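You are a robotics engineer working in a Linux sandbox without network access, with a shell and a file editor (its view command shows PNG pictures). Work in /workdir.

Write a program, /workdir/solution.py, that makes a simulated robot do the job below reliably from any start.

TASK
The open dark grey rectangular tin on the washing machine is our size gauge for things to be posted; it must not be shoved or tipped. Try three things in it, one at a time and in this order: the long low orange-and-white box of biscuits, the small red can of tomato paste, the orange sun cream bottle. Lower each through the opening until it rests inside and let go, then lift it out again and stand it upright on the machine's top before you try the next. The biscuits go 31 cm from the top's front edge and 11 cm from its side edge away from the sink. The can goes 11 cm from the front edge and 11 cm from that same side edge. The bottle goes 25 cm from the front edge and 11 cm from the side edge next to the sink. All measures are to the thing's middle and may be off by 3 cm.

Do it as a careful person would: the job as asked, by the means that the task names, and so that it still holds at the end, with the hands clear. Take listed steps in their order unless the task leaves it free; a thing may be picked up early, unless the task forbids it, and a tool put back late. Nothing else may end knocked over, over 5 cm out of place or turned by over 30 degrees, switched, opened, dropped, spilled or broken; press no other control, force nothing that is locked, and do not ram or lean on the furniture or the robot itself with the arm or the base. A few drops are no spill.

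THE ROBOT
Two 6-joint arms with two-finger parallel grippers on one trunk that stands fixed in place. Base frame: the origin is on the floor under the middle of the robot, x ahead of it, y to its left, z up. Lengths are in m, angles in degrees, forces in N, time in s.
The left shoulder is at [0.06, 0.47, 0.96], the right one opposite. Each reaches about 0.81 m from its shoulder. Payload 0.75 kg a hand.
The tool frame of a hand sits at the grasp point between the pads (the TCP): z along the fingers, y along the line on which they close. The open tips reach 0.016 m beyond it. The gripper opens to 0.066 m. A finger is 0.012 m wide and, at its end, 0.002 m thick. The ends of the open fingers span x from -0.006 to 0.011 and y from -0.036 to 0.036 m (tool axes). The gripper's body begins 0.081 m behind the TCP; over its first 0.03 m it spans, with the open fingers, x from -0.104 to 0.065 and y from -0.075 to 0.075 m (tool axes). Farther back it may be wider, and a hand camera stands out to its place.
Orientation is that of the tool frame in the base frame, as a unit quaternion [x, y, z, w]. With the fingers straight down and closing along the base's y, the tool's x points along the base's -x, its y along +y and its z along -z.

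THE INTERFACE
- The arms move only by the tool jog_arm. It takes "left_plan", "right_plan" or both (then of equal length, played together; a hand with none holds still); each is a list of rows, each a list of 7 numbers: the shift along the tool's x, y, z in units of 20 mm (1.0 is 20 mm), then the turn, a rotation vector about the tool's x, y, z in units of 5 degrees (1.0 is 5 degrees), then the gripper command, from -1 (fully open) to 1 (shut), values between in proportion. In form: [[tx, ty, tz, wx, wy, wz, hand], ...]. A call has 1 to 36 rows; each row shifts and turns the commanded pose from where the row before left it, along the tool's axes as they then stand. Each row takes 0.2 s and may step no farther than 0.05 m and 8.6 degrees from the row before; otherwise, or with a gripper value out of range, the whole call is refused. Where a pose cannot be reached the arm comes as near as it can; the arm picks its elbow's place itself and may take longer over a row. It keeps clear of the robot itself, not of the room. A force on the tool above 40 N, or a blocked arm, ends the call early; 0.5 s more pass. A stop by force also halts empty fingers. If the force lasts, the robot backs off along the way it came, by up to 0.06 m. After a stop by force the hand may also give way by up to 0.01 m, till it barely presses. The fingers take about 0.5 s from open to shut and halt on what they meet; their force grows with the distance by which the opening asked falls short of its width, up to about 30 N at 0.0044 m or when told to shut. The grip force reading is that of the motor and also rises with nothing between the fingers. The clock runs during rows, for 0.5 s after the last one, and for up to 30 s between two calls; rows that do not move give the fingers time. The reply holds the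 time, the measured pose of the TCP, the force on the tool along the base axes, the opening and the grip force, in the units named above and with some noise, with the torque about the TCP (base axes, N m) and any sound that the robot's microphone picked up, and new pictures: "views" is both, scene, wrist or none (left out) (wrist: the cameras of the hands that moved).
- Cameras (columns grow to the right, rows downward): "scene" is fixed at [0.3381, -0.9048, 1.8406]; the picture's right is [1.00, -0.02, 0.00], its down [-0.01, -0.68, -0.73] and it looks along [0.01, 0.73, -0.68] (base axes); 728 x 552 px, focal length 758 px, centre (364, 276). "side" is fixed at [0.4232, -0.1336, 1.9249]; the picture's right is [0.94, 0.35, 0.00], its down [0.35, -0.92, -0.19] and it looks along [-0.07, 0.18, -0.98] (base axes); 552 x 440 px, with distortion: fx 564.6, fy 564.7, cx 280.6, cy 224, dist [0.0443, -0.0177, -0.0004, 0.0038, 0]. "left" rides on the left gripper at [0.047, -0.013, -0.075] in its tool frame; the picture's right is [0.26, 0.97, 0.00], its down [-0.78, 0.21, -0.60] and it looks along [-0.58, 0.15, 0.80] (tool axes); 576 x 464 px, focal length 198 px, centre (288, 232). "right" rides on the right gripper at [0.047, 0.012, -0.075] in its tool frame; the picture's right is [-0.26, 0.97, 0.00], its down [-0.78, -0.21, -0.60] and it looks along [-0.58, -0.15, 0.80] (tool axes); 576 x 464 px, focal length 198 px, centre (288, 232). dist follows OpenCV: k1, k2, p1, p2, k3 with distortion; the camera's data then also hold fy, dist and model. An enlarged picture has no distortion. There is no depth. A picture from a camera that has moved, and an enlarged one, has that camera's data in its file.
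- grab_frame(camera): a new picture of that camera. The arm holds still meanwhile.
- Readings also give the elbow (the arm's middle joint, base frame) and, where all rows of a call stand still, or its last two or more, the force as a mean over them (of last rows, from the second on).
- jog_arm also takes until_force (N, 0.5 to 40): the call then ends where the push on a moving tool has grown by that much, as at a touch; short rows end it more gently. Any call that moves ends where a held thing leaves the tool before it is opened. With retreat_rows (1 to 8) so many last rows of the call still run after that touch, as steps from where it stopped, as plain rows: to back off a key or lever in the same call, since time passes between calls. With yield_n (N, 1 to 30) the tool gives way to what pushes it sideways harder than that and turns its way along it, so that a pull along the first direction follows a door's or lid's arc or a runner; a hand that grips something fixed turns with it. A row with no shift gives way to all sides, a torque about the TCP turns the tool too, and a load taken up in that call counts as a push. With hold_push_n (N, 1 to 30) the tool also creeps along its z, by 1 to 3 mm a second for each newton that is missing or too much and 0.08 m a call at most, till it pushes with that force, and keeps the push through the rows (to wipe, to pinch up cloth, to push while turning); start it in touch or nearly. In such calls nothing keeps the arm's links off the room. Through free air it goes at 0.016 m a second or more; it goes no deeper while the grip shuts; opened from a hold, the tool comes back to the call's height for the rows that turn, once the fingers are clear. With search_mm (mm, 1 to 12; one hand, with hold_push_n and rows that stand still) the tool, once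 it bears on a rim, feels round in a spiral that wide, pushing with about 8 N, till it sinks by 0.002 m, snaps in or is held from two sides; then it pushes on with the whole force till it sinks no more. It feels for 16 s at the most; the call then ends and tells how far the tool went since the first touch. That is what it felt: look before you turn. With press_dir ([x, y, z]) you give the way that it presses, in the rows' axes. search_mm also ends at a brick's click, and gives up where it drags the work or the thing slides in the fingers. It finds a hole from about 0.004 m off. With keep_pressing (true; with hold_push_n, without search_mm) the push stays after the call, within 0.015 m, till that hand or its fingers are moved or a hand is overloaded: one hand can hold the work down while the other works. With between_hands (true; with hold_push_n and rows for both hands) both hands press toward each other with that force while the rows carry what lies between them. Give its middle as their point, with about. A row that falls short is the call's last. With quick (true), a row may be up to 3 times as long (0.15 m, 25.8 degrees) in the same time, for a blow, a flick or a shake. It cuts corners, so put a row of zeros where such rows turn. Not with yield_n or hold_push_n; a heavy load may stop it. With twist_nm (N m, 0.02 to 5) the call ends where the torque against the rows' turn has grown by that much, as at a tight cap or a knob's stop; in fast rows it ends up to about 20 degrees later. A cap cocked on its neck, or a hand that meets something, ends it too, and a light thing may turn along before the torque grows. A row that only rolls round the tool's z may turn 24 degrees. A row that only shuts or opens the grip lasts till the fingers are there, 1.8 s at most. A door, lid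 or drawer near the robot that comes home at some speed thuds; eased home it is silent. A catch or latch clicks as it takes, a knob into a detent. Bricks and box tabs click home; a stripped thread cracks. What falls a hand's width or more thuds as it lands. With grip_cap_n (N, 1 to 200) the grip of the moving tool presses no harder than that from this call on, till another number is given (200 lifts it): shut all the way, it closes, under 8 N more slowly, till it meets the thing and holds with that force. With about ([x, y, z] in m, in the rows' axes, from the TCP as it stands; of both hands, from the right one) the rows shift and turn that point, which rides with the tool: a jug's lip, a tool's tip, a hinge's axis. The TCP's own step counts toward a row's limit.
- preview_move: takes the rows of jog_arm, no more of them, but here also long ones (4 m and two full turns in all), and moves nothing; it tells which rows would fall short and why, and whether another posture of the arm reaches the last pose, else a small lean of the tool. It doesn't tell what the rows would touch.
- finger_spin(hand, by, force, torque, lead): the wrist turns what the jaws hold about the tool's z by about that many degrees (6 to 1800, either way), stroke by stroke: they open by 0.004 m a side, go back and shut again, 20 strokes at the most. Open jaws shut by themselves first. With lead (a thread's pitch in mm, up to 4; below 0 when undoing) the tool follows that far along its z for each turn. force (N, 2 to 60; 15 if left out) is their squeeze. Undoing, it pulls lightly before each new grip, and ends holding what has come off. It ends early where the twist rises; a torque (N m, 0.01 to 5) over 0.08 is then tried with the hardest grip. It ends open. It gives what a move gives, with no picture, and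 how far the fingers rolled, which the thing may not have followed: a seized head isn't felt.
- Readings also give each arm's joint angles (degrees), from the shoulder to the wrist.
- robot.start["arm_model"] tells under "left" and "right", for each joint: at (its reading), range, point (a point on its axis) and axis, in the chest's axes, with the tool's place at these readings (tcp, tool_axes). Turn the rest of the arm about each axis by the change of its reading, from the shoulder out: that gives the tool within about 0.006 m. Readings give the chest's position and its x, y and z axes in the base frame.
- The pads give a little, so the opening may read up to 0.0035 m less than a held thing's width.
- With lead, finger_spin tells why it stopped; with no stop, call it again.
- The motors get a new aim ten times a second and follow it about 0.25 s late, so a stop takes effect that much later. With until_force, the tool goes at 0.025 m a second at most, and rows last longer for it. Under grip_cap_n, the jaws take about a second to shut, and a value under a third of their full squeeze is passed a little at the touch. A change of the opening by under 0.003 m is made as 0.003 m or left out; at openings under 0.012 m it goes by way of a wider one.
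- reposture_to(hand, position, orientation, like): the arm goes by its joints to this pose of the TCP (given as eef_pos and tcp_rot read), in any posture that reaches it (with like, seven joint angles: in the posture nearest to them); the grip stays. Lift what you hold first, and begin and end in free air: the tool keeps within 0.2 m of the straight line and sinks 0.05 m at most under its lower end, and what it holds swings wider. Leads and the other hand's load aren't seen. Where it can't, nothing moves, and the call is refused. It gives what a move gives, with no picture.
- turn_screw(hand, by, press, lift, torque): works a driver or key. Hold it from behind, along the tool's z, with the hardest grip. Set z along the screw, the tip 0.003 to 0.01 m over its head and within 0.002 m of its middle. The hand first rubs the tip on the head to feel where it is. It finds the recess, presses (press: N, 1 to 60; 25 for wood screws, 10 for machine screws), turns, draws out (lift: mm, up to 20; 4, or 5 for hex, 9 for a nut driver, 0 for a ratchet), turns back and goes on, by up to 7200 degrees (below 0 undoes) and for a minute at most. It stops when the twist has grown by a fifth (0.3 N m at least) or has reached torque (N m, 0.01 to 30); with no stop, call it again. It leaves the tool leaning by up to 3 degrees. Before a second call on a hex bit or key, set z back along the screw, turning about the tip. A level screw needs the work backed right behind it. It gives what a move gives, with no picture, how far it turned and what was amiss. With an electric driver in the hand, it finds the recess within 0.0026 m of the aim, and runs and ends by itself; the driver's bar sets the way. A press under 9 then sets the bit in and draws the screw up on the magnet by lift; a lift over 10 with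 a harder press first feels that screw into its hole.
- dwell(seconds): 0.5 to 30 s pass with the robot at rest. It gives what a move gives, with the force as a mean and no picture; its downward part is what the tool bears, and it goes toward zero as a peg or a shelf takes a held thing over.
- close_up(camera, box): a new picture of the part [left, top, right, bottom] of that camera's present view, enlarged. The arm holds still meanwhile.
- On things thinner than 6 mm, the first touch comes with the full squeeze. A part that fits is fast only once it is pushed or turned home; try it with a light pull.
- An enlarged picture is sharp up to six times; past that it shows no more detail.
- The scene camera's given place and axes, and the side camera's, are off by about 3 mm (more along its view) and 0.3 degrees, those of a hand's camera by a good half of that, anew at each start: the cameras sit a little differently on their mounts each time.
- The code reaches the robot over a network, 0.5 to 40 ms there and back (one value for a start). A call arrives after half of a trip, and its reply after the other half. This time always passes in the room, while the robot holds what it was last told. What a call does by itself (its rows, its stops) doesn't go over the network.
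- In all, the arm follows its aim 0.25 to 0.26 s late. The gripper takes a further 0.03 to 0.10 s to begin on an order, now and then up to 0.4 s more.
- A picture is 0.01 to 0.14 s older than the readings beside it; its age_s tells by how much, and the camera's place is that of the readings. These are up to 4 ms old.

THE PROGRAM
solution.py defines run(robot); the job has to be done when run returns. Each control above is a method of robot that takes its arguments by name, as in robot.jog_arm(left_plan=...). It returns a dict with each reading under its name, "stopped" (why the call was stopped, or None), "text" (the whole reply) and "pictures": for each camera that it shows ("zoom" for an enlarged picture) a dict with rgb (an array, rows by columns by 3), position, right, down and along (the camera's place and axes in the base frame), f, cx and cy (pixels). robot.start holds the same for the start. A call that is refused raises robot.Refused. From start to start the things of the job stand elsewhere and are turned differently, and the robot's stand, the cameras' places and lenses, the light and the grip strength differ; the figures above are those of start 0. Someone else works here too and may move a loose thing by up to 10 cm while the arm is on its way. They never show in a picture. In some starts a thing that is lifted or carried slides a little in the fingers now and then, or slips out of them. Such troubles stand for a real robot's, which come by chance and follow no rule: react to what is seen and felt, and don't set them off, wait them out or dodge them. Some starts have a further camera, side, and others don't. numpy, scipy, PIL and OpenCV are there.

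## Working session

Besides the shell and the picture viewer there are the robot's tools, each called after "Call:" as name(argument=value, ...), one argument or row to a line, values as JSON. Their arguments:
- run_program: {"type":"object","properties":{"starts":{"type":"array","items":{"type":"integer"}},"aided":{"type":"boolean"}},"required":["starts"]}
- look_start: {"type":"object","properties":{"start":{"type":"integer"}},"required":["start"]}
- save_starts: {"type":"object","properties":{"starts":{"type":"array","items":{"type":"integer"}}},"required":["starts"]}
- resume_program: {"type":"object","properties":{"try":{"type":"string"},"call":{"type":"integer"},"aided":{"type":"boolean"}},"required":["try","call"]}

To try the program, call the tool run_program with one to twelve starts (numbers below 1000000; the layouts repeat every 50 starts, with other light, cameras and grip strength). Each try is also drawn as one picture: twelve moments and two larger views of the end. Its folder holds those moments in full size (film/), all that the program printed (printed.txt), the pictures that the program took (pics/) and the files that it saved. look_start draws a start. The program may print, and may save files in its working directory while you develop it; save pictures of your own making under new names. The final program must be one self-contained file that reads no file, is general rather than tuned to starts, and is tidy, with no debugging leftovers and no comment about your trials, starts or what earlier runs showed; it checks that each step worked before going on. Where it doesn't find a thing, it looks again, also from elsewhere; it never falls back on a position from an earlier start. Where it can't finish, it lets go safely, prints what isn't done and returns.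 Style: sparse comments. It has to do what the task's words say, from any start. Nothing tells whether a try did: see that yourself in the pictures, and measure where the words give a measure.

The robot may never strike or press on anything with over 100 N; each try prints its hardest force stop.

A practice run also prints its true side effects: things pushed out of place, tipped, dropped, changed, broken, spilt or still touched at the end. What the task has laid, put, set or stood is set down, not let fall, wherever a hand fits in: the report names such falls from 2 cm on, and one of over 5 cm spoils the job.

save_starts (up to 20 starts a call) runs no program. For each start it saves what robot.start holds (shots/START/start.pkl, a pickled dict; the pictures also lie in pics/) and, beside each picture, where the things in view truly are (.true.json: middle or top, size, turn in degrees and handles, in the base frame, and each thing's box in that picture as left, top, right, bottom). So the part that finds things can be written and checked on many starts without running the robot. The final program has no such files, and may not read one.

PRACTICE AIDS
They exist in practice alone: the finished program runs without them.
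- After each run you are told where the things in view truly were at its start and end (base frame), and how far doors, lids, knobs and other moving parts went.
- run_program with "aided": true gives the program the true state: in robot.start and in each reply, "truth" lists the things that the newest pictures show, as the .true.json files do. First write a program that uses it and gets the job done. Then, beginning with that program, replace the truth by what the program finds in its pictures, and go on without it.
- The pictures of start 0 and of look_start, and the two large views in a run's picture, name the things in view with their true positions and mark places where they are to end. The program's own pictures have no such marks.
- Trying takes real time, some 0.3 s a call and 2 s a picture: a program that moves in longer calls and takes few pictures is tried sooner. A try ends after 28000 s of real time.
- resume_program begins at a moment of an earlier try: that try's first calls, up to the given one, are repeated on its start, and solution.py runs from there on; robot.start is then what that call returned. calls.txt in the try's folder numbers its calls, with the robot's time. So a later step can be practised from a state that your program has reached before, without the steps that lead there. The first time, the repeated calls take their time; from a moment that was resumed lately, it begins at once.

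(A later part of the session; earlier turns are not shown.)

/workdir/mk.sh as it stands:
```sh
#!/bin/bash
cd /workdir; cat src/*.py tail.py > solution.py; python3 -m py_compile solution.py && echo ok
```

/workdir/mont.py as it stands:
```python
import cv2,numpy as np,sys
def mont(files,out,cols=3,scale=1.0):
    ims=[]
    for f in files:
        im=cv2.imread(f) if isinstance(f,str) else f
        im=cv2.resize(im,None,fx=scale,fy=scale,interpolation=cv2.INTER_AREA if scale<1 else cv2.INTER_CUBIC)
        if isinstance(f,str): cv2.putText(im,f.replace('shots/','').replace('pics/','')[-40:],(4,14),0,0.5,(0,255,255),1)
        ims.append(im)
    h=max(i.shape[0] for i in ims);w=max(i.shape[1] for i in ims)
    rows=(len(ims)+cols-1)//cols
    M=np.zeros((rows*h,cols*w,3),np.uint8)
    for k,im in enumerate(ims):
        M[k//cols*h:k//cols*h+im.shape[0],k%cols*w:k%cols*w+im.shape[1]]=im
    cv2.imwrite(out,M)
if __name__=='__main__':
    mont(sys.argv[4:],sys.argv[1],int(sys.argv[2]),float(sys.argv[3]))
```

```bash
cd /workdir; cat tail.py x3_tail.py x2_tail.py; cat summ.py rp.py t16.py
```

```text
# ================= DEV TAIL
import pickle, time, traceback
np.set_printoptions(precision=1, suppress=True, linewidth=200)
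NAMES={'box of biscuits':'biscuits','tin':'can','sun cream bottle':'bottle','biscuit tin':'tin','box of cocoa':'cocoa'}
U=np.array([1e3]*3+[1/DEG]*3)
LOG=open('log.txt','w'); TRUE={}; CLOCK=[0]; LOOKS=[]; CALLS=[0]
def log(*a): print(*a,file=LOG,flush=True)
_print=print
def print(*a,**k):
    _print(*a,**k)
    if 'file' not in k: _print('SAY c%d'%CALLS[0],*a,file=LOG,flush=True)
class Spy:
    def __init__(s,r): s.r=r; s.start=r.start; s.Refused=r.Refused; s.pics={}; s.take(r.start)
    def take(s,r):
        if 'time_s' in r: CLOCK[0]=r['time_s']
        T=r.get('truth') or []
        for t in (T.get('things',[]) if isinstance(T,dict) else T):
            if t['name'] in NAMES: TRUE[NAMES[t['name']]]=t
    def __getattr__(s,n):
        def f(**k):
            r=getattr(s.r,n)(**k); s.take(r); CALLS[0]+=1
            if n=='dwell': s.reply={a:b for a,b in r.items() if a!='pictures'}; s.pics={}
            if n in('close_up','grab_frame'):
                p=dict(list(r['pictures'].values())[0]); p['rgb']=cv2.imencode('.png',p['rgb'])[1]; s.pics[k['camera']]=p
            if n=='jog_arm':
                odd=[l for l in r['text'].split('\n') if not l.startswith(('time_s','left_','right_','chest','stops so far','stopped')) and 'joints allow' not in l]
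                if r['stopped'] or odd: log('   !! call',CALLS[0],r['stopped'],odd)
                s.last=r
            return r
        return f
def taus(s,r):
    j=s.link.chain(s.link.angles(s.reading))[1];J=np.cross(j[:3,0],j[4,1]-j[:3,1]).T
    return tuple(-np.linalg.solve(J+1e-6*np.eye(3),(J@J.T+.0025*np.eye(3))@np.array(r[s.hand+'_wrist_force']))[1:])
_play=Arm.play
def play(s,aims):
    try: return _play(s,aims)
    finally:
        r=s.robot.last
        log('    c%d t%.1f %s n%d tcp'%(CALLS[0],CLOCK[0],s.hand[0],len(aims)),s.pose()[:3,3]*1e3,'lag',gap(s.reading,s.aim)*U,'str %.3f w %.1f gf %.0f'%(s.link.stretch(s.aim),s.world.width[s.hand]*1e3,r[s.hand+'_grip_force']),'F %.0f'%np.linalg.norm(r[s.hand+'_wrist_force']),'q',r[s.hand+'_joint angles'][1],r[s.hand+'_joint angles'][3],'tau %.1f %.1f'%taus(s,r),'P %.0f'%(s.press()*1e3))
Arm.play=play
_creep=Arm.creep
def creep(s,goal,height,*a,**k):
    log('  creep from %.1f to %.1f'%(s.height(goal)*1e3,height*1e3)); n=CALLS[0]
    _creep(s,goal,height,*a,**k); h=s.height(goal)
    log('  crept to %.1f (%.1f) in %d, off'%(h*1e3,height*1e3,CALLS[0]-n),gap(s.pose(),s.above(goal,h))*U)
Arm.creep=creep
_update=update
def update(w,views):
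    t=time.process_time(); dr=set(w.dropped); prior=w.copy(); prior.angles=dict(w.angles); prior.width=dict(w.width); old={n:w.pose(n) for n in w.things()+list(HANDS)}
    sup=_update(w,views)
    state={k:v for k,v in prior.__dict__.items() if k not in('links','last')}; state['dropped']=dr
    LOOKS.append(dict(state=state,reply=SPY.reply,pics=SPY.pics,true=dict(TRUE),t=CLOCK[0],call=CALLS[0]))
    out=''
    for n in w.things():
        s=sup.get(n,(0,0)); out+=' | %s%s %.0f/%.2f'%(n[:3],'*'*bool(w.holder[n]),*s)
        if n in TRUE:
            t_=TRUE[n];P=w.pose(n);e=(P[:3,3]-t_['centre'])*1e3;out+=' e(%.0f %.0f %.0f'%tuple(e)
            if n not in ROUND: out+=' %.1fd'%((np.arctan2(P[1,0],P[0,0])/DEG-t_['yaw']+90)%180-90)
            if w.holder[n]: out+=' tilt %.0f/%.0f'%(np.arccos(min(P[2,2],1))/DEG,t_.get('tilt',0))
            out+=')'
        if w.holder[n]:
            g=inverse(w.pose(n))@w.pose(w.holder[n]);e=Rotation.from_matrix(g[:3,:3]@DOWN).as_euler('ZXY',degrees=True);pd=carried(g,PAD)*1e3
            out=' G[al %.0f lev %.0f roll %.1f pitch %.1f]'%(np.hypot(*pd[:2]),pd[2],e[1],-e[2])+out
    h=views[-1].camera
    log('LOOK %d c%d t%.1f cpu %.1f'%(len(LOOKS)-1,CALLS[0],CLOCK[0],time.process_time()-t),h,(str(gap(w.pose(h),old[h])*U)+' %.0f/%.2f'%sup.get(h+' eye',(0,0))) if h in HANDS else '',out)
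    if 'tin' in TRUE:
        c=[clearance(w,w.pose(a)[None],hand_cloud(a,w.width[a]),'biscuits' if 'tin' not in w.base else next((n for n in GOALS if n in w.base and over_tin(w,w.pose(n)[:3,3])),None),True)[0]*1e3 for a in HANDS]
        log('     clear %.1f true tin'%min(c),TRUE['tin']['centre'],TRUE['tin']['yaw'])
    return sup
_slide=Arm.slide
def slide(s,goal):
    log('  slide',gap(goal,s.pose())*U); _slide(s,goal); log('  slid, off',gap(s.pose(),goal)*U)
    SPY.grab_frame(camera='scene'); SPY.grab_frame(camera=s.hand); log('   truth',[(n,TRUE[n]['centre'],TRUE[n]['yaw'],TRUE[n].get('tilt')) for n in ('can','bottle','tin') if n in TRUE])
Arm.slide=slide
_plan=plan_step
def plan_step(w,target,dc):
    t=time.process_time();m=_plan(w,target,dc);b=m.best
    if not upright(w.pose(m.name)):
        P=inverse(w.pose('tin'))@w.pose(m.name); log('FALLEN',m.name,'in tin frame',P[:3,3]*1e3,'axis',P[:3,2]*100,'true tilt',TRUE.get(m.name,{}).get('tilt'),'cpu %.0f'%(time.process_time()-t))
    if isinstance(m,Shift):
        log('PLAN c%d t%.0f %s shift %s cost %.1f pitch %.0f level %.0f lean %.0f'%(CALLS[0],CLOCK[0],m.name,m.hand,m.cost,b[1]/DEG,b[2]*1e3,np.arccos(-(w.pose(m.name)@m.grasp)[2,2])/DEG)); return m
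    s='PLAN c%d t%.0f %s %s %s cost %.1f roll %.0f pitch %.0f depth %.0f'%(CALLS[0],CLOCK[0],m.name,m.target.kind,m.hand,m.cost,*b[4:6]/DEG,(HALF[m.name][2]-b[7])*1e3)
    log(s); return m
_run=run
def run(robot):
    global SPY
    SPY=Spy(robot)
    if robot.start.get('time_s',0)>0:
        st=dict(robot.start); st.update(robot.dwell(seconds=.5)); st['pictures']={}
        for c in ('scene','side'):
            with contextlib.suppress(robot.Refused): st['pictures'][c]=robot.grab_frame(camera=c)['pictures'][c]
        SPY.start=st
    try: _run(SPY)
    except Exception: print(traceback.format_exc()[-900:]); log(traceback.format_exc())
    finally:
        st={k:v for k,v in SPY.start.items() if k!='pictures'}
        pickle.dump((st,LOOKS),open('looks.pkl','wb'))

# development only: lets go of the held thing at random moments, to exercise the recovery
BUDGET={'biscuits':0,'can':3,'bottle':2}
_init=Job.__init__
def init(s,robot):
    global JOB,RND
    _init(s,robot);JOB=s;RND=np.random.default_rng(int(abs(robot.start['left_eef_pos'][0])*1e4)+SEED)
Job.__init__=init
SEED=1
_get=Spy.__getattr__
def get(s,n):
    f=_get(s,n)
    if n!='jog_arm': return f
    def g(**k):
        for h,a in JOB.arms.items():
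            rows=k.get(h+'_plan')
            if rows and a.holding and BUDGET[a.holding] and upright(JOB.world.pose(a.holding)):
                z=foot(a.holding,JOB.world.pose(a.holding))[2]-TOP_Z
                if z>.035 and RND.random()<(len(rows)+3)/70:
                    BUDGET[a.holding]-=1;i=RND.integers(min(len(rows),22));op=1-2*(thickness(a.holding)+.002)/OPEN
                    if i: f(**{**k,h+'_plan':rows[:i]})
                    r=f(**{**k,h+'_plan':[[0]*6+[op]]*3+[[0]*6+[1]]*6})
                    log('SAY let fall',a.holding,'from about %.0f mm at'%((z+r[h+'_eef_pos'][2]-a.reading[2,3])*1e3),r[h+'_eef_pos'])
                    k={**k,h+'_plan':rows[i:]}
        return f(**k)
    return g
Spy.__getattr__=get

def _run(robot):
    job=Job(robot);job.world.dropped.add('can');job.tried={'biscuits','can'}
    print(job.gauge('can'));job.park();job.look()
import sys,re,glob,numpy as np
V='-v' in sys.argv
for pat in sys.argv[1:]:
  for d in sorted(glob.glob(f'runs/{pat}*')):
    L=open(d+'/log.txt').read().split('\n')
    T=[eval(l.split('true tin')[1].strip().replace('] ','],')) for l in L if 'true tin' in l]
    out=[];last=T[0] if T else None;k=0;stops=0;plans=[];P=[]
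    for l in L:
        if l.startswith('LOOK'): k=int(l.split()[1])
        if l.startswith('PLAN'):
            p=l.split();plans.append(p[3][:3]+'>'+p[4][0]+p[5][0].upper()+'%.0f'%float(p[7]))
            if V: out.append(l[5:])
        if l.startswith('FALLEN'): out.append('   '+l)
        if l.startswith('SAY let'): plans.append('!')
        if 'left the tool' in l: continue
        if 'passed its limit' in l: stops+=1
        elif '!!' in l: out.append(l.strip()[:100])
        if l.startswith('SAY') and 'All three' not in l: out.append(l+' (look %d)'%k)
        if 'true tin' in l:
            t=eval(l.split('true tin')[1].strip().replace('] ','],'))
            if max(abs(a-b) for a,b in zip(t[0],last[0]))>.0015 or abs((t[1]-last[1]+90)%180-90)>1.1: out.append(f'   tin moved by look {k}: {t}');last=t
    A=np.array([[float(x) for x in re.search(r'off \[(.*)\]',l).group(1).split()] for l in L if 'crept' in l]);r=np.linalg.norm(A[:,3:],axis=1)
    print('==',d[5:],'stops',stops,'lean err',np.sort(r)[::-1][:3].round(1),'xy %.1f'%np.linalg.norm(A[:,:2],axis=1).max(),' '.join(plans))
    if out: print('\n'.join(out))
from dev import *
import sys
class Run:
    def __init__(s,d):
        s.dir=glob.glob(f'/workdir/runs/{d}*')[0]; s.st,s.L=pickle.load(open(s.dir+'/looks.pkl','rb'))
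    def look(s,k,cams=None):
        l=s.L[k];w=World(s.st);w.__dict__.update(copy.deepcopy(l['state']));V=[]
        for c,p in l['pics'].items():
            if cams and c not in cams and not(c in HANDS and 'w' in cams): continue
            V.append(w.view(c,dict(p,rgb=cv2.imdecode(p['rgb'],1)),l['reply']))
        return w,V
    def true(s,k): return {n:frame(t['centre'],turn(UP*t['yaw']*DEG)) for n,t in s.L[k]['true'].items()}
def crop(w,v,name,im,size=300,half=.085):
    l=carried(inverse(w.pose(v.eye)),w.pose(name)[:3,3] if isinstance(name,str) else name);u=v.project(l);r=int(min(half*v.f/l[2],230))
    return cv2.resize(cv2.getRectSubPix(im,(2*r,2*r),tuple(map(float,u))),(size,size),interpolation=cv2.INTER_CUBIC),u,r
def zoomdraw(w,v,name,size=300,half=.085,dots=True):
    im=np.clip((np.maximum(v.rgb[...,::-1],0)*.85)**.7*255,0,255).astype(np.uint8)
    c,u0,r=crop(w,v,name,im,size,half);m=w.last
    for i in np.flatnonzero(m['camera']==v.camera) if dots else []:
        u=m['uv'][i]+m['normals'][i]*(m['jacobian'][i]@m['step']); l=m['like'][i].sum()
        cv2.circle(c,tuple(np.round((((u-u0)/r+1)*size/2-.5)*8).astype(int)),8,(0,255,0) if l>.5 else (0,0,255),-1,cv2.LINE_AA,3)
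    return c
if __name__=='__main__':
    R=Run(sys.argv[1]);ims=[]
    for k in eval(sys.argv[2]):
        w,V=R.look(k);sup=w.fit(V);print(k,{n:'%.0f/%.2f'%s for n,s in sup.items()})
        if len(sys.argv)>3:
            n=sys.argv[3];n=n if n in w.base else R.true(k)[n][:3,3]
            ims+=[zoomdraw(w,v,n,half=.06 if sys.argv[3]=='can' else .11) for v in V]+[np.zeros((300,300,3),np.uint8)]*(3-len(V))
        else: ims+=[cv2.resize(draw(w,v),(560,440)) for v in V]+[np.zeros((440,560,3),np.uint8)]*(3-len(V))
    mont(ims,'v/a.png',6 if len(sys.argv)>3 and len(ims)>6 else 3)
from rp import *
import sys
for d,k in (('016_start24',49),('015_start16',-2),('013_start3',-2)):
    R=Run(d); w,V=R.look(k); w.forget('can'); w.dropped.add('can'); t=time.time(); sup=update(w,V)
    for it in range(4):
        P=inverse(w.pose('tin'))@w.pose('can'); t=time.time(); m=plan_step(w,Target('goal','can'),3)
        print(d,P[:3,3]*1e3,P[:3,2],type(m).__name__,getattr(getattr(m,'target',0),'kind',''),m.hand,'%.1f'%m.cost,m.best,'%.0fs'%(time.time()-t),flush=True)
        if isinstance(m,Shift): w.settle('can',m.stages(w,w.pose('can')@m.grasp)[1]@inverse(m.grasp),3)
        else:
            w.settle('can',m.place(w),3)
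            if m.target.kind=='goal': break
```

```bash
cd /workdir; ./mk.sh; ls runs | tr '\n' ' '; echo; for d in runs/0{08,09,10,11,12,13,14,15,16}_*; do [ -f $d/log.txt ] && grep -B3 "slipped out" $d/log.txt | grep -v "^--" | cut -c1-110 | grep -E "tcp|slipped" | sed "s#^#${d:5}  #"; done | cut -c1-150
```

```text
ok
003_start0 004_start0 005_start0 006_start0 006_start3 007_start0 008_start0 008_start15 008_start19 008_start7 009_start0 009_start15 009_start7 010_start15 010_start7 011_start15 012_start0 012_start15 012_start19 012_start25 013_start1 013_start15 013_start2 013_start3 013_start4 013_start5 013_start6 013_start8 014_start10 014_start11 014_start12 014_start13 014_start14 014_start16 014_start4 014_start9 015_start16 015_start17 015_start18 015_start20 015_start21 015_start4 016_start17 016_start18 016_start20 016_start21 016_start22 016_start23 016_start24 016_start26 017_start24 018_start24 019_start24 020_start24 021_start26 021_start27 021_start28 021_start29 021_start30 
012_start15      c316 t310.3 l n41 tcp [ 349.    10.8 1019.3] lag [0. 0. 0. 0. 0. 0.] str 0.560 w 0.0 gf 26 F 23 q 29.4 56.
012_start15  SAY c316 Setback with the can: the can slipped out of the fingers
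013_start2      c468 t406.1 r n1 tcp [ 378.2 -180.3  929. ] lag [ -3.3  -3.3 -16.8  -1.2   2.1  -0.3] str 0.402 w 43.5 gf 
013_start2      c469 t407.1 r n1 tcp [ 382.2 -178.1  956.8] lag [ -1.3  -2.4 -14.   -1.1   1.7  -0.3] str 0.413 w 45.5 gf 
013_start2  SAY c470 Starting afresh with the bottle: the bottle slipped out of the fingers.
013_start3      c348 t365.1 l n1 tcp [408.1  41.8 960.2] lag [ -0.2   0.  -25.1   2.1   1.5  -0.1] str 0.602 w 54.4 gf 0 F
013_start3      c349 t366.4 l n1 tcp [407.3  43.2 982.4] lag [0. 0. 0. 0. 0. 0.] str 0.602 w 0.0 gf 26 F 26 q 51.6 23.2 ta
013_start3  SAY c349 Starting afresh with the can: the can slipped out of the fingers.
013_start6      c396 t372.4 l n1 tcp [380.4 254.3 957.3] lag [ 0.8  0.2 10.9 -0.9 -1.2  0.1] str 0.458 w 45.4 gf 0 F 6 q 1
013_start6      c397 t373.2 l n1 tcp [380.3 254.  954.2] lag [0. 0. 0. 0. 0. 0.] str 0.458 w 0.0 gf 19 F 7 q 14.0 93.2 tau
013_start6  SAY c397 Starting afresh with the can: the can slipped out of the fingers.
014_start4      c133 t149.5 l n1 tcp [365.7  91.5 968.9] lag [  0.2  -0.2 -23.8   2.2   1.8   0.2] str 0.543 w 48.3 gf 14 
014_start4      c134 t151.5 l n1 tcp [ 365.    91.7 1000.4] lag [0. 0. 0. 0. 0. 0.] str 0.552 w 10.5 gf 0 F 6 q 28.8 60.1 
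014_start4  SAY c134 Starting afresh with the biscuits: the biscuits slipped out of the fingers.
015_start16      c284 t288.8 l n1 tcp [353.  118.3 885.8] lag [ -0.4   3.8 -19.9   2.3   1.1   0. ] str 0.462 w 52.9 gf 33 
015_start16      c285 t289.5 l n1 tcp [354.9 116.1 912. ] lag [  0.8   2.2 -17.3   1.9   0.6   0.5] str 0.470 w 54.5 gf 0 F
015_start16  SAY c286 Starting afresh with the can: the can slipped out of the fingers.
015_start16      c344 t375.3 l n1 tcp [362.2 115.5 934.3] lag [  1.    2.1 -21.1   2.    1.    0.1] str 0.518 w 53.7 gf 32 
015_start16      c345 t377.0 l n1 tcp [363.  114.2 964.8] lag [0. 0. 0. 0. 0. 0.] str 0.527 w 0.0 gf 26 F 12 q 27.7 70.1 ta
015_start16  SAY c345 Starting afresh with the can: the can slipped out of the fingers.
016_start17      c133 t153.6 l n1 tcp [501.9  46.6 951.8] lag [0. 0. 0. 0. 0. 0.] str 0.601 w 20.1 gf 0 F 18 q 53.5 25.9 ta
016_start17  SAY c133 Starting afresh with the biscuits: the biscuits slipped out of the fingers.
016_start17      c602 t619.0 r n1 tcp [ 512.3 -109.5  959.8] lag [ -0.3   1.2 -11.1  -0.1   1.3   0.3] str 0.516 w 34.5 gf 
016_start17      c603 t619.8 r n1 tcp [ 514.5 -108.2  964. ] lag [ 0.3  2.2  1.1  0.6  0.9 -0.4] str 0.513 w 28.8 gf 32 F 2
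016_start17  SAY c603 Starting afresh with the bottle: the bottle slipped out of the fingers.
016_start20      c51 t89.7 l n61 tcp [455.4 303.2 950.6] lag [0. 0. 0. 0. 0. 0.] str 0.488 w 16.3 gf 0 F 7 q 20.2 83.7 tau 
016_start20  SAY c51 Starting afresh with the biscuits: the biscuits slipped out of the fingers.
016_start22      c146 t184.2 l n39 tcp [ 573.9  304.8 1037.5] lag [0. 0. 0. 0. 0. 0.] str 0.596 w 25.8 gf 0 F 17 q 40.9 32.
016_start22  SAY c146 Starting afresh with the biscuits: the biscuits slipped out of the fingers.
016_start24      c373 t361.2 l n1 tcp [421.2  82.6 936.3] lag [ -1.9   0.7 -22.5   1.9   1.5   0.1] str 0.558 w 52.9 gf 0 F
016_start24      c374 t362.4 l n1 tcp [421.9  82.3 949.1] lag [0. 0. 0. 0. 0. 0.] str 0.561 w 0.0 gf 25 F 1 q 37.2 55.7 tau
016_start24  SAY c374 Starting afresh with the can: the can slipped out of the fingers.
```

```bash
cd /workdir; for s in 28 30 29; do echo == $s; grep -E "^(PLAN|FALLEN|SAY|   truth)" runs/021_start$s/log.txt | cut -c1-190 | sed -n '1,200p' | awk '/let fall/{f=1} f' | head -42; done | cut -c1-170
```

```text
== 28
SAY let fall can from about 130 mm at [0.3971, 0.1007, 1.0062]
SAY c292 Starting afresh with the can: the can slipped out of the fingers.
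FALLEN can in tin frame [ 38.6  28.  -19. ] axis [99.9  3.9  0. ] true tilt 90 cpu 7
PLAN c309 t350 can shift left cost 11.4 pitch -93 level -4 lean 16
   truth [('can', [0.374, 0.114, 0.85], -124.0, 90), ('bottle', [0.5, -0.188, 0.895], 17.0, 0), ('tin', [0.388, 0.111, 0.87], -41.0, 0)]
   truth [('can', [0.378, 0.09, 0.85], -47.0, 90), ('bottle', [0.5, -0.188, 0.895], 17.0, 0), ('tin', [0.385, 0.103, 0.87], -37.0, 0)]
FALLEN can in tin frame [ -1.8  17.  -19. ] axis [13.7 99.1 -0. ] true tilt 90 cpu 6
PLAN c376 t418 can laid left cost 22.3 roll 3 pitch -92 depth 31
FALLEN can in tin frame [  66.9 -146.7  -23. ] axis [ 68.5 -72.8  -0. ] true tilt 90 cpu 2
PLAN c455 t478 can halfway left cost 5.0 roll -0 pitch 47 depth 23
PLAN c522 t535 can tin left cost 1.5 roll 0 pitch -2 depth 21
SAY let fall can from about 127 mm at [0.3817, 0.1, 0.9995]
SAY c565 Starting afresh with the can: the can slipped out of the fingers.
PLAN c582 t612 can tin left cost 3.2 roll -1 pitch 3 depth 21
SAY let fall can from about 136 mm at [0.3808, 0.0895, 1.0098]
SAY c631 Starting afresh with the can: the can slipped out of the fingers.
PLAN c648 t701 can tin left cost 2.4 roll 0 pitch 2 depth 21
PLAN c739 t774 can goal left cost 1.7 roll 1 pitch -1 depth 23
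PLAN c817 t833 bottle tin right cost 4.2 roll 0 pitch 34 depth 53
PLAN c905 t910 bottle goal right cost 3.5 roll -0 pitch 34 depth 55
SAY let fall bottle from about 183 mm at [0.4294, 0.0602, 1.1033]
SAY c959 Starting afresh with the bottle: the bottle slipped out of the fingers.
FALLEN bottle in tin frame [ -1.3 -10.8 -23. ] axis [-97.   24.2  -0. ] true tilt 90 cpu 8
PLAN c976 t999 bottle shift left cost 5.2 pitch 84 level -6 lean 9
   truth [('can', [0.425, 0.255, 0.855], 83.0, 0), ('bottle', [0.396, 0.093, 0.847], -142.0, 90), ('tin', [0.393, 0.096, 0.87], -36.0, 0)]
   truth [('can', [0.425, 0.255, 0.855], 83.0, 0), ('bottle', [0.394, 0.093, 0.847], -130.0, 90), ('tin', [0.393, 0.096, 0.87], -36.0, 0)]
FALLEN bottle in tin frame [ -3.5   1.2 -23. ] axis [-99.5  10.   -0. ] true tilt 90 cpu 8
PLAN c1026 t1056 bottle shift left cost 3.4 pitch 92 level 1 lean 2
   truth [('can', [0.425, 0.255, 0.855], 83.0, 0), ('bottle', [0.39, 0.097, 0.847], 46.0, 90), ('tin', [0.393, 0.096, 0.87], -36.0, 0)]
   truth [('can', [0.425, 0.255, 0.855], 83.0, 0), ('bottle', [0.389, 0.095, 0.847], 11.0, 90), ('tin', [0.393, 0.096, 0.87], -36.0, 0)]
FALLEN bottle in tin frame [  2.5  -0.4 -23.1] axis [-99.9   3.7  -0.1] true tilt 90 cpu 9
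PLAN c1070 t1089 bottle shift left cost 2.8 pitch 88 level -1 lean 2
   truth [('can', [0.425, 0.255, 0.855], 83.0, 0), ('bottle', [0.392, 0.097, 0.847], 50.0, 90), ('tin', [0.393, 0.096, 0.87], -36.0, 0)]
   truth [('can', [0.425, 0.255, 0.855], 83.0, 0), ('bottle', [0.393, 0.095, 0.847], 52.0, 90), ('tin', [0.393, 0.096, 0.87], -36.0, 0)]
FALLEN bottle in tin frame [ -0.2   5.8 -23.1] axis [-100.     1.2   -0.1] true tilt 90 cpu 8
PLAN c1114 t1124 bottle shift left cost 2.7 pitch 88 level 2 lean 5
   truth [('can', [0.425, 0.255, 0.855], 83.0, 0), ('bottle', [0.389, 0.095, 0.847], 50.0, 90), ('tin', [0.393, 0.096, 0.87], -36.0, 0)]
   truth [('can', [0.425, 0.255, 0.855], 83.0, 0), ('bottle', [0.389, 0.098, 0.847], 51.0, 90), ('tin', [0.393, 0.096, 0.87], -36.0, 0)]
FALLEN bottle in tin frame [  4.3  -3.2 -23.2] axis [-99.9   4.1  -0.1] true tilt 90 cpu 9
PLAN c1159 t1159 bottle shift left cost 2.8 pitch 87 level 0 lean 3
   truth [('can', [0.425, 0.255, 0.855], 83.0, 0), ('bottle', [0.393, 0.099, 0.847], 50.0, 90), ('tin', [0.393, 0.096, 0.87], -36.0, 0)]
   truth [('can', [0.425, 0.255, 0.855], 83.0, 0), ('bottle', [0.39, 0.095, 0.847], 52.0, 90), ('tin', [0.393, 0.096, 0.87], -36.0, 0)]
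== 30
SAY let fall can from about 73 mm at [0.4809, 0.0092, 0.9601]
SAY c225 Starting afresh with the can: the can slipped out of the fingers.
PLAN c244 t285 can tin left cost 17.4 roll -2 pitch 15 depth 16
SAY let fall can from about 90 mm at [0.4814, 0.024, 0.9728]
SAY c284 Starting afresh with the can: the can slipped out of the fingers.
FALLEN can in tin frame [ 37.8 -20.5 -18.9] axis [99.7 -7.6  0.2] true tilt 90 cpu 8
PLAN c305 t387 can shift left cost 14.0 pitch 106 level -13 lean 20
   truth [('can', [0.518, 0.001, 0.85], -111.0, 90), ('bottle', [0.37, -0.192, 0.895], 118.0, 0), ('tin', [0.497, 0.018, 0.87], 165.0, 0)]
   truth [('can', [0.516, 0.0, 0.85], -171.0, 90), ('bottle', [0.37, -0.192, 0.895], 118.0, 0), ('tin', [0.497, 0.018, 0.87], 165.0, 0)]
FALLEN can in tin frame [ 22.8 -12.8 -18.9] axis [ 35.7 -93.4   0.5] true tilt 90 cpu 9
PLAN c371 t457 can shift left cost 11.3 pitch 99 level -15 lean 15
   truth [('can', [0.512, -0.004, 0.85], -173.0, 90), ('bottle', [0.37, -0.192, 0.895], 118.0, 0), ('tin', [0.495, 0.016, 0.87], 165.0, 0)]
   truth [('can', [0.512, -0.005, 0.85], -177.0, 90), ('bottle', [0.37, -0.192, 0.895], 118.0, 0), ('tin', [0.494, 0.015, 0.87], 164.0, 0)]
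FALLEN can in tin frame [ 22.4 -15.8 -18.9] axis [ 29.  -95.7   0.5] true tilt 90 cpu 9
PLAN c421 t497 can shift left cost 11.6 pitch 100 level -13 lean 15
   truth [('can', [0.511, -0.005, 0.85], -178.0, 90), ('bottle', [0.37, -0.192, 0.895], 118.0, 0), ('tin', [0.494, 0.015, 0.87], 164.0, 0)]
   truth [('can', [0.509, -0.007, 0.85], -179.0, 90), ('bottle', [0.37, -0.192, 0.895], 118.0, 0), ('tin', [0.494, 0.014, 0.87], 164.0, 0)]
FALLEN can in tin frame [ 20.6 -17.1 -18.9] axis [ 27.  -96.3   0.5] true tilt 90 cpu 10
PLAN c469 t535 can shift left cost 11.6 pitch 99 level -16 lean 14
   truth [('can', [0.512, -0.007, 0.85], -180.0, 90), ('bottle', [0.37, -0.192, 0.895], 118.0, 0), ('tin', [0.494, 0.014, 0.87], 164.0, 0)]
   truth [('can', [0.506, -0.013, 0.85], 178.0, 90), ('bottle', [0.37, -0.192, 0.895], 118.0, 0), ('tin', [0.489, 0.008, 0.87], 164.0, 0)]
FALLEN can in tin frame [ 22.8 -18.1 -18.8] axis [ 25.4 -96.7   0.5] true tilt 90 cpu 9
PLAN c514 t571 can shift left cost 12.5 pitch 99 level -14 lean 15
   truth [('can', [0.504, -0.013, 0.85], 179.0, 90), ('bottle', [0.37, -0.192, 0.895], 118.0, 0), ('tin', [0.489, 0.008, 0.87], 164.0, 0)]
   truth [('can', [0.503, -0.014, 0.85], 178.0, 90), ('bottle', [0.37, -0.192, 0.895], 118.0, 0), ('tin', [0.488, 0.008, 0.87], 163.0, 0)]
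FALLEN can in tin frame [ 20.4 -17.9 -18.8] axis [ 24.1 -97.1   0.5] true tilt 90 cpu 8
PLAN c562 t609 can shift left cost 11.7 pitch 100 level -14 lean 15
   truth [('can', [0.502, -0.013, 0.85], 178.0, 90), ('bottle', [0.37, -0.192, 0.895], 118.0, 0), ('tin', [0.488, 0.008, 0.87], 163.0, 0)]
   truth [('can', [0.503, -0.014, 0.85], 175.0, 90), ('bottle', [0.37, -0.192, 0.895], 118.0, 0), ('tin', [0.488, 0.008, 0.87], 163.0, 0)]
FALLEN can in tin frame [ 20.8 -17.6 -18.8] axis [ 21.4 -97.7   0.5] true tilt 90 cpu 10
PLAN c609 t646 can shift right cost 11.8 pitch -80 level -17 lean 16
   truth [('can', [0.504, -0.003, 0.85], 177.0, 90), ('bottle', [0.37, -0.192, 0.895], 118.0, 0), ('tin', [0.488, 0.008, 0.87], 163.0, 0)]
   truth [('can', [0.495, -0.003, 0.85], 172.0, 90), ('bottle', [0.37, -0.192, 0.895], 118.0, 0), ('tin', [0.488, 0.008, 0.87], 163.0, 0)]
FALLEN can in tin frame [  9.   -9.8 -19. ] axis [ 15.1 -98.9   0.5] true tilt 90 cpu 9
PLAN c661 t709 can shift left cost 8.6 pitch 99 level -8 lean 14
   truth [('can', [0.5, -0.007, 0.85], 172.0, 90), ('bottle', [0.37, -0.192, 0.895], 118.0, 0), ('tin', [0.488, 0.008, 0.87], 163.0, 0)]
   truth [('can', [0.501, -0.007, 0.85], 170.0, 90), ('bottle', [0.37, -0.192, 0.895], 118.0, 0), ('tin', [0.488, 0.008, 0.87], 163.0, 0)]
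FALLEN can in tin frame [ 16.6 -11.9 -18.9] axis [ 10.2 -99.5   0.5] true tilt 90 cpu 11
PLAN c710 t770 can shift right cost 9.2 pitch -81 level -6 lean 15
   truth [('can', [0.5, 0.004, 0.85], 172.0, 90), ('bottle', [0.37, -0.192, 0.895], 118.0, 0), ('tin', [0.488, 0.008, 0.87], 163.0, 0)]
   truth [('can', [0.498, 0.003, 0.85], 170.0, 90), ('bottle', [0.37, -0.192, 0.895], 118.0, 0), ('tin', [0.488, 0.008, 0.87], 163.0, 0)]
FALLEN can in tin frame [ 10.9  -2.9 -19. ] axis [ 11.3 -99.4   0.5] true tilt 90 cpu 12
== 29
SAY let fall can from about 45 mm at [0.4512, 0.0362, 0.9218]
SAY c296 Starting afresh with the can: the can slipped out of the fingers.
PLAN c318 t355 can tin left cost 5.6 roll -3 pitch 4 depth 22
SAY let fall can from about 112 mm at [0.4544, 0.0382, 0.9894]
SAY c367 Starting afresh with the can: the can slipped out of the fingers.
FALLEN can in tin frame [-35.5  -5.6 -19. ] axis [-99.6  -9.3   0. ] true tilt 90 cpu 9
PLAN c385 t461 can shift left cost 8.5 pitch 105 level -1 lean 15
   truth [('can', [0.473, 0.017, 0.85], -133.0, 90), ('bottle', [0.341, -0.164, 0.895], 129.0, 0), ('tin', [0.459, 0.03, 0.87], -50.0, 0)]
   truth [('can', [0.475, 0.031, 0.85], -57.0, 90), ('bottle', [0.341, -0.164, 0.895], 129.0, 0), ('tin', [0.459, 0.03, 0.87], -50.0, 0)]
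FALLEN can in tin frame [ -8.4 -13.6 -19. ] axis [ -9.1 -99.6  -0. ] true tilt 90 cpu 9
PLAN c451 t537 can laid left cost 19.8 roll 5 pitch -92 depth 37
FALLEN can in tin frame [172.5 -26.7 -23.1] axis [ 75.1 -66.   -0. ] true tilt 90 cpu 5
PLAN c530 t614 can halfway left cost 5.8 roll 0 pitch 47 depth 23
PLAN c597 t673 can tin left cost 4.2 roll -0 pitch 3 depth 23
SAY let fall can from about 204 mm at [0.4599, 0.0894, 1.0826]
SAY c633 Starting afresh with the can: the can slipped out of the fingers.
FALLEN can in tin frame [  0.   12.5 -19. ] axis [-65.2 -75.8   0. ] true tilt 90 cpu 8
PLAN c651 t761 can laid left cost 34.2 roll -2 pitch 94 depth 21
FALLEN can in tin frame [221.4 -47.1 -23.1] axis [-58.4  81.2   0. ] true tilt 90 cpu 5
PLAN c736 t857 can halfway left cost 6.2 roll 1 pitch 49 depth 23
PLAN c802 t911 can tin left cost 3.5 roll -0 pitch -4 depth 23
PLAN c881 t977 can goal left cost 2.9 roll -1 pitch 3 depth 22
PLAN c960 t1042 bottle tin right cost 4.0 roll -0 pitch 29 depth 51
PLAN c1041 t1111 bottle goal right cost 3.5 roll -0 pitch 32 depth 52
SAY c1132 All three were tried in the tin and stand at their places.
```

```bash
cd /workdir; cat dev.py | head -60; cat t14.py; cat ed.py; grep -E "^(PLAN|FALLEN|SAY|   truth)" runs/021_start26/log.txt | cut -c1-150 | grep -A6 "let fall bottle" | head -20
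```

```text
import pickle,glob,time,numpy as np,cv2,lay
from mont import mont
src=''.join(open(f).read() for f in sorted(glob.glob('/workdir/src/*.py')))
exec(compile(src,'/workdir/all_src.py','exec'),globals()); open('/workdir/all_src.py','w').write(src)
np.set_printoptions(precision=4, suppress=True, linewidth=200)
NAMES={'box of biscuits':'biscuits','tin':'can','sun cream bottle':'bottle','biscuit tin':'tin','box of cocoa':'cocoa'}
def true_poses(T):
    out={}
    for n,t in T.items():
        if n in NAMES: out[NAMES[n]]=frame(t['centre'],turn(UP*t['yaw']*DEG))
        if n=='washer top': out['top']=frame(np.round((np.array(t['top'])-[.504,.074,.82])/.05)*.05+[.5085,.075,.82])
    return out
def read(d,h): return frame(d[h+'_eef_pos'],Rotation.from_quat(d[h+'_tcp_rot']).as_matrix())
def draw(w,view,scale=1):
    im=np.clip(view.rgb[...,::-1]*210,0,255).astype(np.uint8); im[view.free==0]//=2; im[view.free==0,0]+=30
    im=cv2.resize(im,None,fx=scale,fy=scale)
    m=w.last
    for i in np.flatnonzero(m['camera']==view.camera):
        u=m['uv'][i]+m['normals'][i]*(m['jacobian'][i]@m['step']); l=m['like'][i].sum()
        cv2.circle(im,tuple(np.round(((u+.5)*scale-.5)*8).astype(int)),8,(0,255,0) if l>.5 else (0,0,255),-1,cv2.LINE_AA,3)
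    return im
from rp import *
ims=[]
for d,ks in (('016_start24',[47,48,49]),('015_start16',[-4,-3,-2]),('013_start3',[-3,-2,-1])):
    R=Run(d)
    for k in ks:
        w,V=R.look(k); sup=update(w,V)
        if 'can' in w.base:
            P=inverse(w.pose('tin'))@w.pose('can'); print(d,k,V[-1].camera,'can in tin',P[:3,3]*1e3,'axis',P[:3,2],sup.get('can'),R.L[k]['true']['can']['centre'],w.pose('can')[:3,3],R.L[k]['true']['can'].get('tilt'))
        if k==ks[1]: ims+=[zoomdraw(w,v,'tin',400,.11) for v in V]+[np.zeros((400,400,3),np.uint8)]*(3-len(V))
mont(ims,'v/a.png',3)
def sub(f,a,b):
    f='/workdir/'+f; s=open(f).read(); assert a in s,(f,a); open(f,'w').write(s.replace(a,b,1))
SAY let fall bottle from about 143 mm at [0.4176, 0.0505, 1.0708]
SAY c1246 Starting afresh with the bottle: the bottle slipped out of the fingers.
PLAN c1263 t1371 bottle tin left cost 4.7 roll -2 pitch 6 depth 49
SAY let fall bottle from about 136 mm at [0.4292, 0.0957, 1.0607]
SAY c1323 Starting afresh with the bottle: the bottle slipped out of the fingers.
FALLEN bottle in tin frame [-40.9 -23.2  22.4] axis [-57.7 -37.2  72.7] true tilt 43 cpu 11
PLAN c1341 t1488 bottle shift left cost 2.9 pitch 60 level -0 lean 19
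   truth [('can', [0.423, 0.304, 0.855], -99.0, 0), ('bottle', [0.465, 0.049, 0.891], 150.0, 45), ('tin', [0.438, 0.084, 0.87], -85.0, 0)]
   truth [('can', [0.423, 0.304, 0.855], -99.0, 0), ('bottle', [0.464, 0.038, 0.892], 143.0, 44), ('tin', [0.439, 0.078, 0.87], -86.0, 0)]
FALLEN bottle in tin frame [-42.4 -21.8  21.1] axis [-56.1 -42.   71.4] true tilt 44 cpu 10
```

```bash
cd /workdir; cat lay.py | head -30; cat t4.py | head -30; ls shots | tr '\n' ' '
```

```text
import pickle,json,glob,os,sys
import numpy as np
def truth(s):
    T={}
    for f in glob.glob(f'/workdir/shots/{s}/pics/*.true.json'):
        for t in json.load(open(f))['things']: T[t['name']]=t
    return T
def start(s): return pickle.load(open(f'/workdir/shots/{s}/start.pkl','rb'))
if __name__=='__main__':
  L=np.array([.06,.47]);R=np.array([.06,-.47])
  for s in range(40):
    T=truth(s); tin=np.array(T['biscuit tin']['centre'][:2]); yaw=T['biscuit tin']['yaw']
    w=np.array(T['washer top']['top'][:2])-[.504,.074]
    def ang(S):
        v=tin-S; return (yaw-np.degrees(np.arctan2(v[1],v[0]))+90)%180-90
    c=lambda n:np.array(T[n]['centre'][:2])
    n=np.linalg.norm
    print(s,'tinL %.3f %4.0f tinR %.3f %4.0f | bisL %.3f canR %.3f canL %.3f botR %.3f | gB %.3f gBot %.3f'%(n(tin-L),ang(L),n(tin-R),ang(R),n(c('box of biscuits')-L),n(c('tin')-R),n(c('tin')-L),n(c('sun cream bottle')-R),n(w+[.57,.25]-L),n(w+[.51,-.11]-R)),' can-goal %.3f'%n(c('tin')-w-[.51,-.11]), 'tin-goals %.3f %.3f %.3f'%(n(tin-w-[.57,.25]),n(tin-w-[.37,.25]),n(tin-w-[.51,-.11])))
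from dev import *
import sys
def true_world(s):
    d=lay.start(s);w=World(d)
    for n,p in true_poses(lay.truth(s)).items(): w.put(n,p,np.ones(6)*1e-3)
    return w
if __name__=='__main__':
  for s in eval(sys.argv[1]):
    w=true_world(s);print('start',s)
    for n in GOALS:
        for kind in ('tin','goal'):
            for k in range(3):
                t=time.time();m=plan_move(w,Target(kind,n),3 if k==0 else 30);P=m.place(w);b=m.best
                G=[m.grasp,m.grasps(b[None]*(np.arange(8)!=4))[0]];c=[tightness(w,m.hand,n,p[None],g[None],bool(over_tin(w,p[:3,3])))[0]*1e3 for p,g in zip((w.pose(n),P),G)]
                le=[raised(w.links[m.hand],p@g,carried(inverse(p@g),foot(n,p)),np.array([0,.125]))[1]/DEG for p,g in zip((w.pose(n),P),G)]
                print('  %-8s %-7s %-5s cost %5.1f spot %4.0f %4.0f roll %3.0f pitch %3.0f along %3.0f depth %2.0f clear %4.1f %4.1f lean %.0f/%.0f %.0f/%.0f  %.1fs'%(n,m.target.kind,m.hand,m.cost,*b[:2]*1e3,*b[4:6]/DEG,b[6]*1e3,(HALF[n][2]-b[7])*1e3,*c,*le[0],*le[1],time.time()-t),flush=True)
                w.put(n,P,np.ones(6)*1e-3)
                if m.target.kind==kind: break
0 1 10 11 12 13 14 15 16 17 18 19 2 20 21 22 23 24 25 26 27 28 29 3 30 31 32 33 34 35 36 37 38 39 4 5 6 7 8 9 
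```

```bash
cd /workdir; awk '/PLAN c371/{f=1} /PLAN c421/{f=0} f' runs/021_start30/log.txt | cut -c1-175 | sed -n '14,80p' | cut -c3-
```

```text
   clear 34.1 true tin [0.497, 0.018, 0.87] 165.0
creep from 43.4 to 15.0
  c387 t476.6 l n1 tcp [505.5  11.5 913.4] lag [ 1.7  0.2 12.1 -0.8 -0.7  0.1] str 0.594 w 41.2 gf 0 F 5 q 54.0 33.6 tau -2.7 1.0 P 6
  c388 t477.3 l n1 tcp [506.1  11.9 906. ] lag [ 1.9 -0.3 13.3 -0.9 -1.1  0.3] str 0.594 w 41.2 gf 0 F 9 q 54.4 34.2 tau -2.9 2.3 P 9
  c389 t478.0 l n1 tcp [505.1  11.5 898.6] lag [ 1.  -1.1 11.2 -0.9 -0.6  0.3] str 0.594 w 41.2 gf 0 F 14 q 55.1 34.1 tau -2.6 -0.3 P 4
crept to 14.3 (15.0) in 3, off [-1.  -0.9  0.  -0.3  0.1 -0. ]
OK 44 c393 t479.0 cpu 0.2 left [ 0.1  0.2 -0.3  0.  -0.   0. ] 12/0.81  | top 20/0.98 | tin 17/0.97 e(-1 -3 0 -0.7d) | bis 15/0.93 e(-1 -6 1 -0.3d) | can 9/0.74 e(0 -4 1) | 
   clear 17.3 true tin [0.497, 0.018, 0.87] 165.0
creep from 13.7 to -4.0
  c394 t480.0 l n1 tcp [505.6  11.9 892. ] lag [ 0.6 -1.7 13.4 -0.9 -0.8  0.2] str 0.593 w 41.2 gf 0 F 9 q 55.6 34.2 tau -2.7 2.2 P 7
  c395 t480.8 l n1 tcp [505.4  12.3 884.9] lag [-0.1 -1.8 12.  -1.1 -0.8  0.1] str 0.593 w 41.4 gf 1 F 4 q 55.6 35.7 tau -2.6 1.3 P 6
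  c396 t481.5 l n1 tcp [505.6  12.2 884.9] lag [-0.7 -2.1 14.5 -1.  -0.8  0. ] str 0.593 w 41.4 gf 0 F 28 q 55.6 35.6 tau -4.6 -0.7 P 12
  c397 t482.2 l n1 tcp [507.8  12.1 883.5] lag [ 1.1 -2.5 18.1 -1.3 -1.5  0. ] str 0.593 w 42.8 gf 4 F 22 q 55.6 36.1 tau -5.5 5.0 P 21
 !! call 398 stopped in row 1 (left hand): the held thing left the tool; the commanded pose is now the measured one []
  c398 t483.7 l n1 tcp [506.7  12.3 884.4] lag [0. 0. 0. 0. 0. 0.] str 0.593 w 41.6 gf 1 F 6 q 55.9 35.1 tau 0.4 -0.8 P -7
crept to 0.1 (-4.0) in 5, off [ 0.3 -0.2 -0.  -0.1 -0.3 -0. ]
slide [-5.3 -4.7  1.3 -2.5  2.8  0.4]
 !! call 399 stopped in row 1 (left hand): the held thing left the tool; the commanded pose is now the measured one []
  c399 t484.7 l n1 tcp [507.   12.3 884.6] lag [0. 0. 0. 0. 0. 0.] str 0.593 w 41.6 gf 1 F 4 q 55.9 35.1 tau -0.2 -0.4 P -5
  c400 t485.5 l n1 tcp [507.9  12.4 884.8] lag [ 4.9  3.4  3.4  0.4 -1.   0.2] str 0.593 w 41.9 gf 2 F 23 q 55.8 35.2 tau -0.9 3.0 P 2
  c401 t486.2 l n1 tcp [506.8  11.6 885.3] lag [ 8.3  6.   7.2  0.3 -1.4  0.5] str 0.593 w 42.1 gf 1 F 11 q 55.8 35.1 tau -2.9 2.4 P 9
  c402 t486.9 l n1 tcp [502.1   7.  886.1] lag [ 7.4  4.2  8.3 -0.1 -1.4  0.5] str 0.593 w 41.6 gf 0 F 23 q 55.9 34.9 tau -3.2 -0.9 P 6
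slid, off [ 0.7 -0.6  0.5 -0.4 -0.3  0.1]
 truth [('can', [0.512, -0.004, 0.85], -173.0, 90), ('bottle', [0.37, -0.192, 0.895], 118.0, 0), ('tin', [0.495, 0.016, 0.87], 165.0, 0)]
slide [ -1.7   0.7  -0.7   5.3  -4.5 -21.5]
  c405 t487.7 l n1 tcp [500.7   7.6 886.1] lag [ 6.4  4.7  9.8 -0.1 -1.1  0.6] str 0.593 w 41.4 gf 2 F 32 q 55.9 34.7 tau -3.5 -1.8 P 6
  c406 t488.4 l n1 tcp [499.4   5.6 886. ] lag [ 4.7  3.  11.1 -0.3 -0.9  0.8] str 0.593 w 41.4 gf 1 F 8 q 55.9 34.8 tau -3.0 0.9 P 7
  c407 t489.1 l n1 tcp [499.4   5.1 885.3] lag [ 3.7  1.2 11.1 -0.6 -1.1  0.5] str 0.594 w 41.4 gf 0 F 9 q 56.1 34.6 tau -2.8 2.2 P 8
  c408 t489.9 l n1 tcp [498.4   4.9 885. ] lag [ 2.1 -0.8 11.4 -0.8 -0.9  0.4] str 0.594 w 41.6 gf 1 F 7 q 56.2 34.3 tau -2.8 1.9 P 8
  c409 t490.7 l n1 tcp [497.9   5.5 885. ] lag [ 0.3 -2.1 12.1 -0.6 -0.7  0.1] str 0.594 w 41.6 gf 2 F 32 q 56.5 33.7 tau -3.8 -1.7 P 8
  c410 t491.4 l n1 tcp [499.4   5.3 884.4] lag [ 0.1 -3.9 12.3 -0.7 -1.  -0.1] str 0.593 w 42.3 gf 2 F 24 q 56.4 34.0 tau -2.7 3.9 P 10
slid, off [-1.  -2.4 -0.9 -0.1 -0.1 -0.1]
 truth [('can', [0.512, -0.005, 0.85], -177.0, 90), ('bottle', [0.37, -0.192, 0.895], 118.0, 0), ('tin', [0.494, 0.015, 0.87], 164.0, 0)]
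creep from 0.0 to 60.0
 !! call 413 stopped in row 2 (left hand): the held thing left the tool; the commanded pose is now the measured one []
  c413 t493.0 l n1 tcp [499.4   5.1 889.9] lag [0. 0. 0. 0. 0. 0.] str 0.595 w 41.2 gf 0 F 7 q 56.3 33.1 tau -0.4 -0.6 P -4
  c414 t493.7 l n1 tcp [499.9   4.9 895.8] lag [ -1.2   1.2 -16.4   1.2   1.3   0. ] str 0.596 w 41.2 gf 0 F 11 q 56.5 31.7 tau 3.2 -2.6 P -20
  c415 t494.4 l n1 tcp [500.6   5.  919.4] lag [  0.1   0.9 -17.7   0.9   0.9  -0. ] str 0.596 w 41.2 gf 0 F 37 q 54.2 32.1 tau 4.7 1.7 P -21
  c416 t495.1 l n1 tcp [499.7   5.5 940.3] lag [  0.5   0.7 -21.6   1.5   1.5   0.1] str 0.597 w 41.2 gf 0 F 8 q 53.4 29.8 tau 4.4 -2.5 P -25
  c417 t495.9 l n1 tcp [499.6   5.4 951.6] lag [  1.1   0.4 -17.4   1.    1.   -0. ] str 0.597 w 41.2 gf 0 F 38 q 51.8 31.0 tau 5.0 1.7 P -22
crept to 67.3 (60.0) in 5, off [ 0.7 -0.5  0.   0.2  0.1 -0. ]
OK 45 c421 t496.9 cpu 0.2 left [-0.1 -0.2  0.3  0.1  0.1 -0. ] 22/0.90  | top 22/0.99 | tin 20/0.93 e(-0 -2 0 -0.1d) | bis 14/0.89 e(-1 -6 1 -0.3d) | can 13/0.74 e(-1 -3 1) 
   clear 45.7 true tin [0.494, 0.015, 0.87] 164.0
LLEN can in tin frame [ 22.4 -15.8 -18.9] axis [ 29.  -95.7   0.5] true tilt 90 cpu 9
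```

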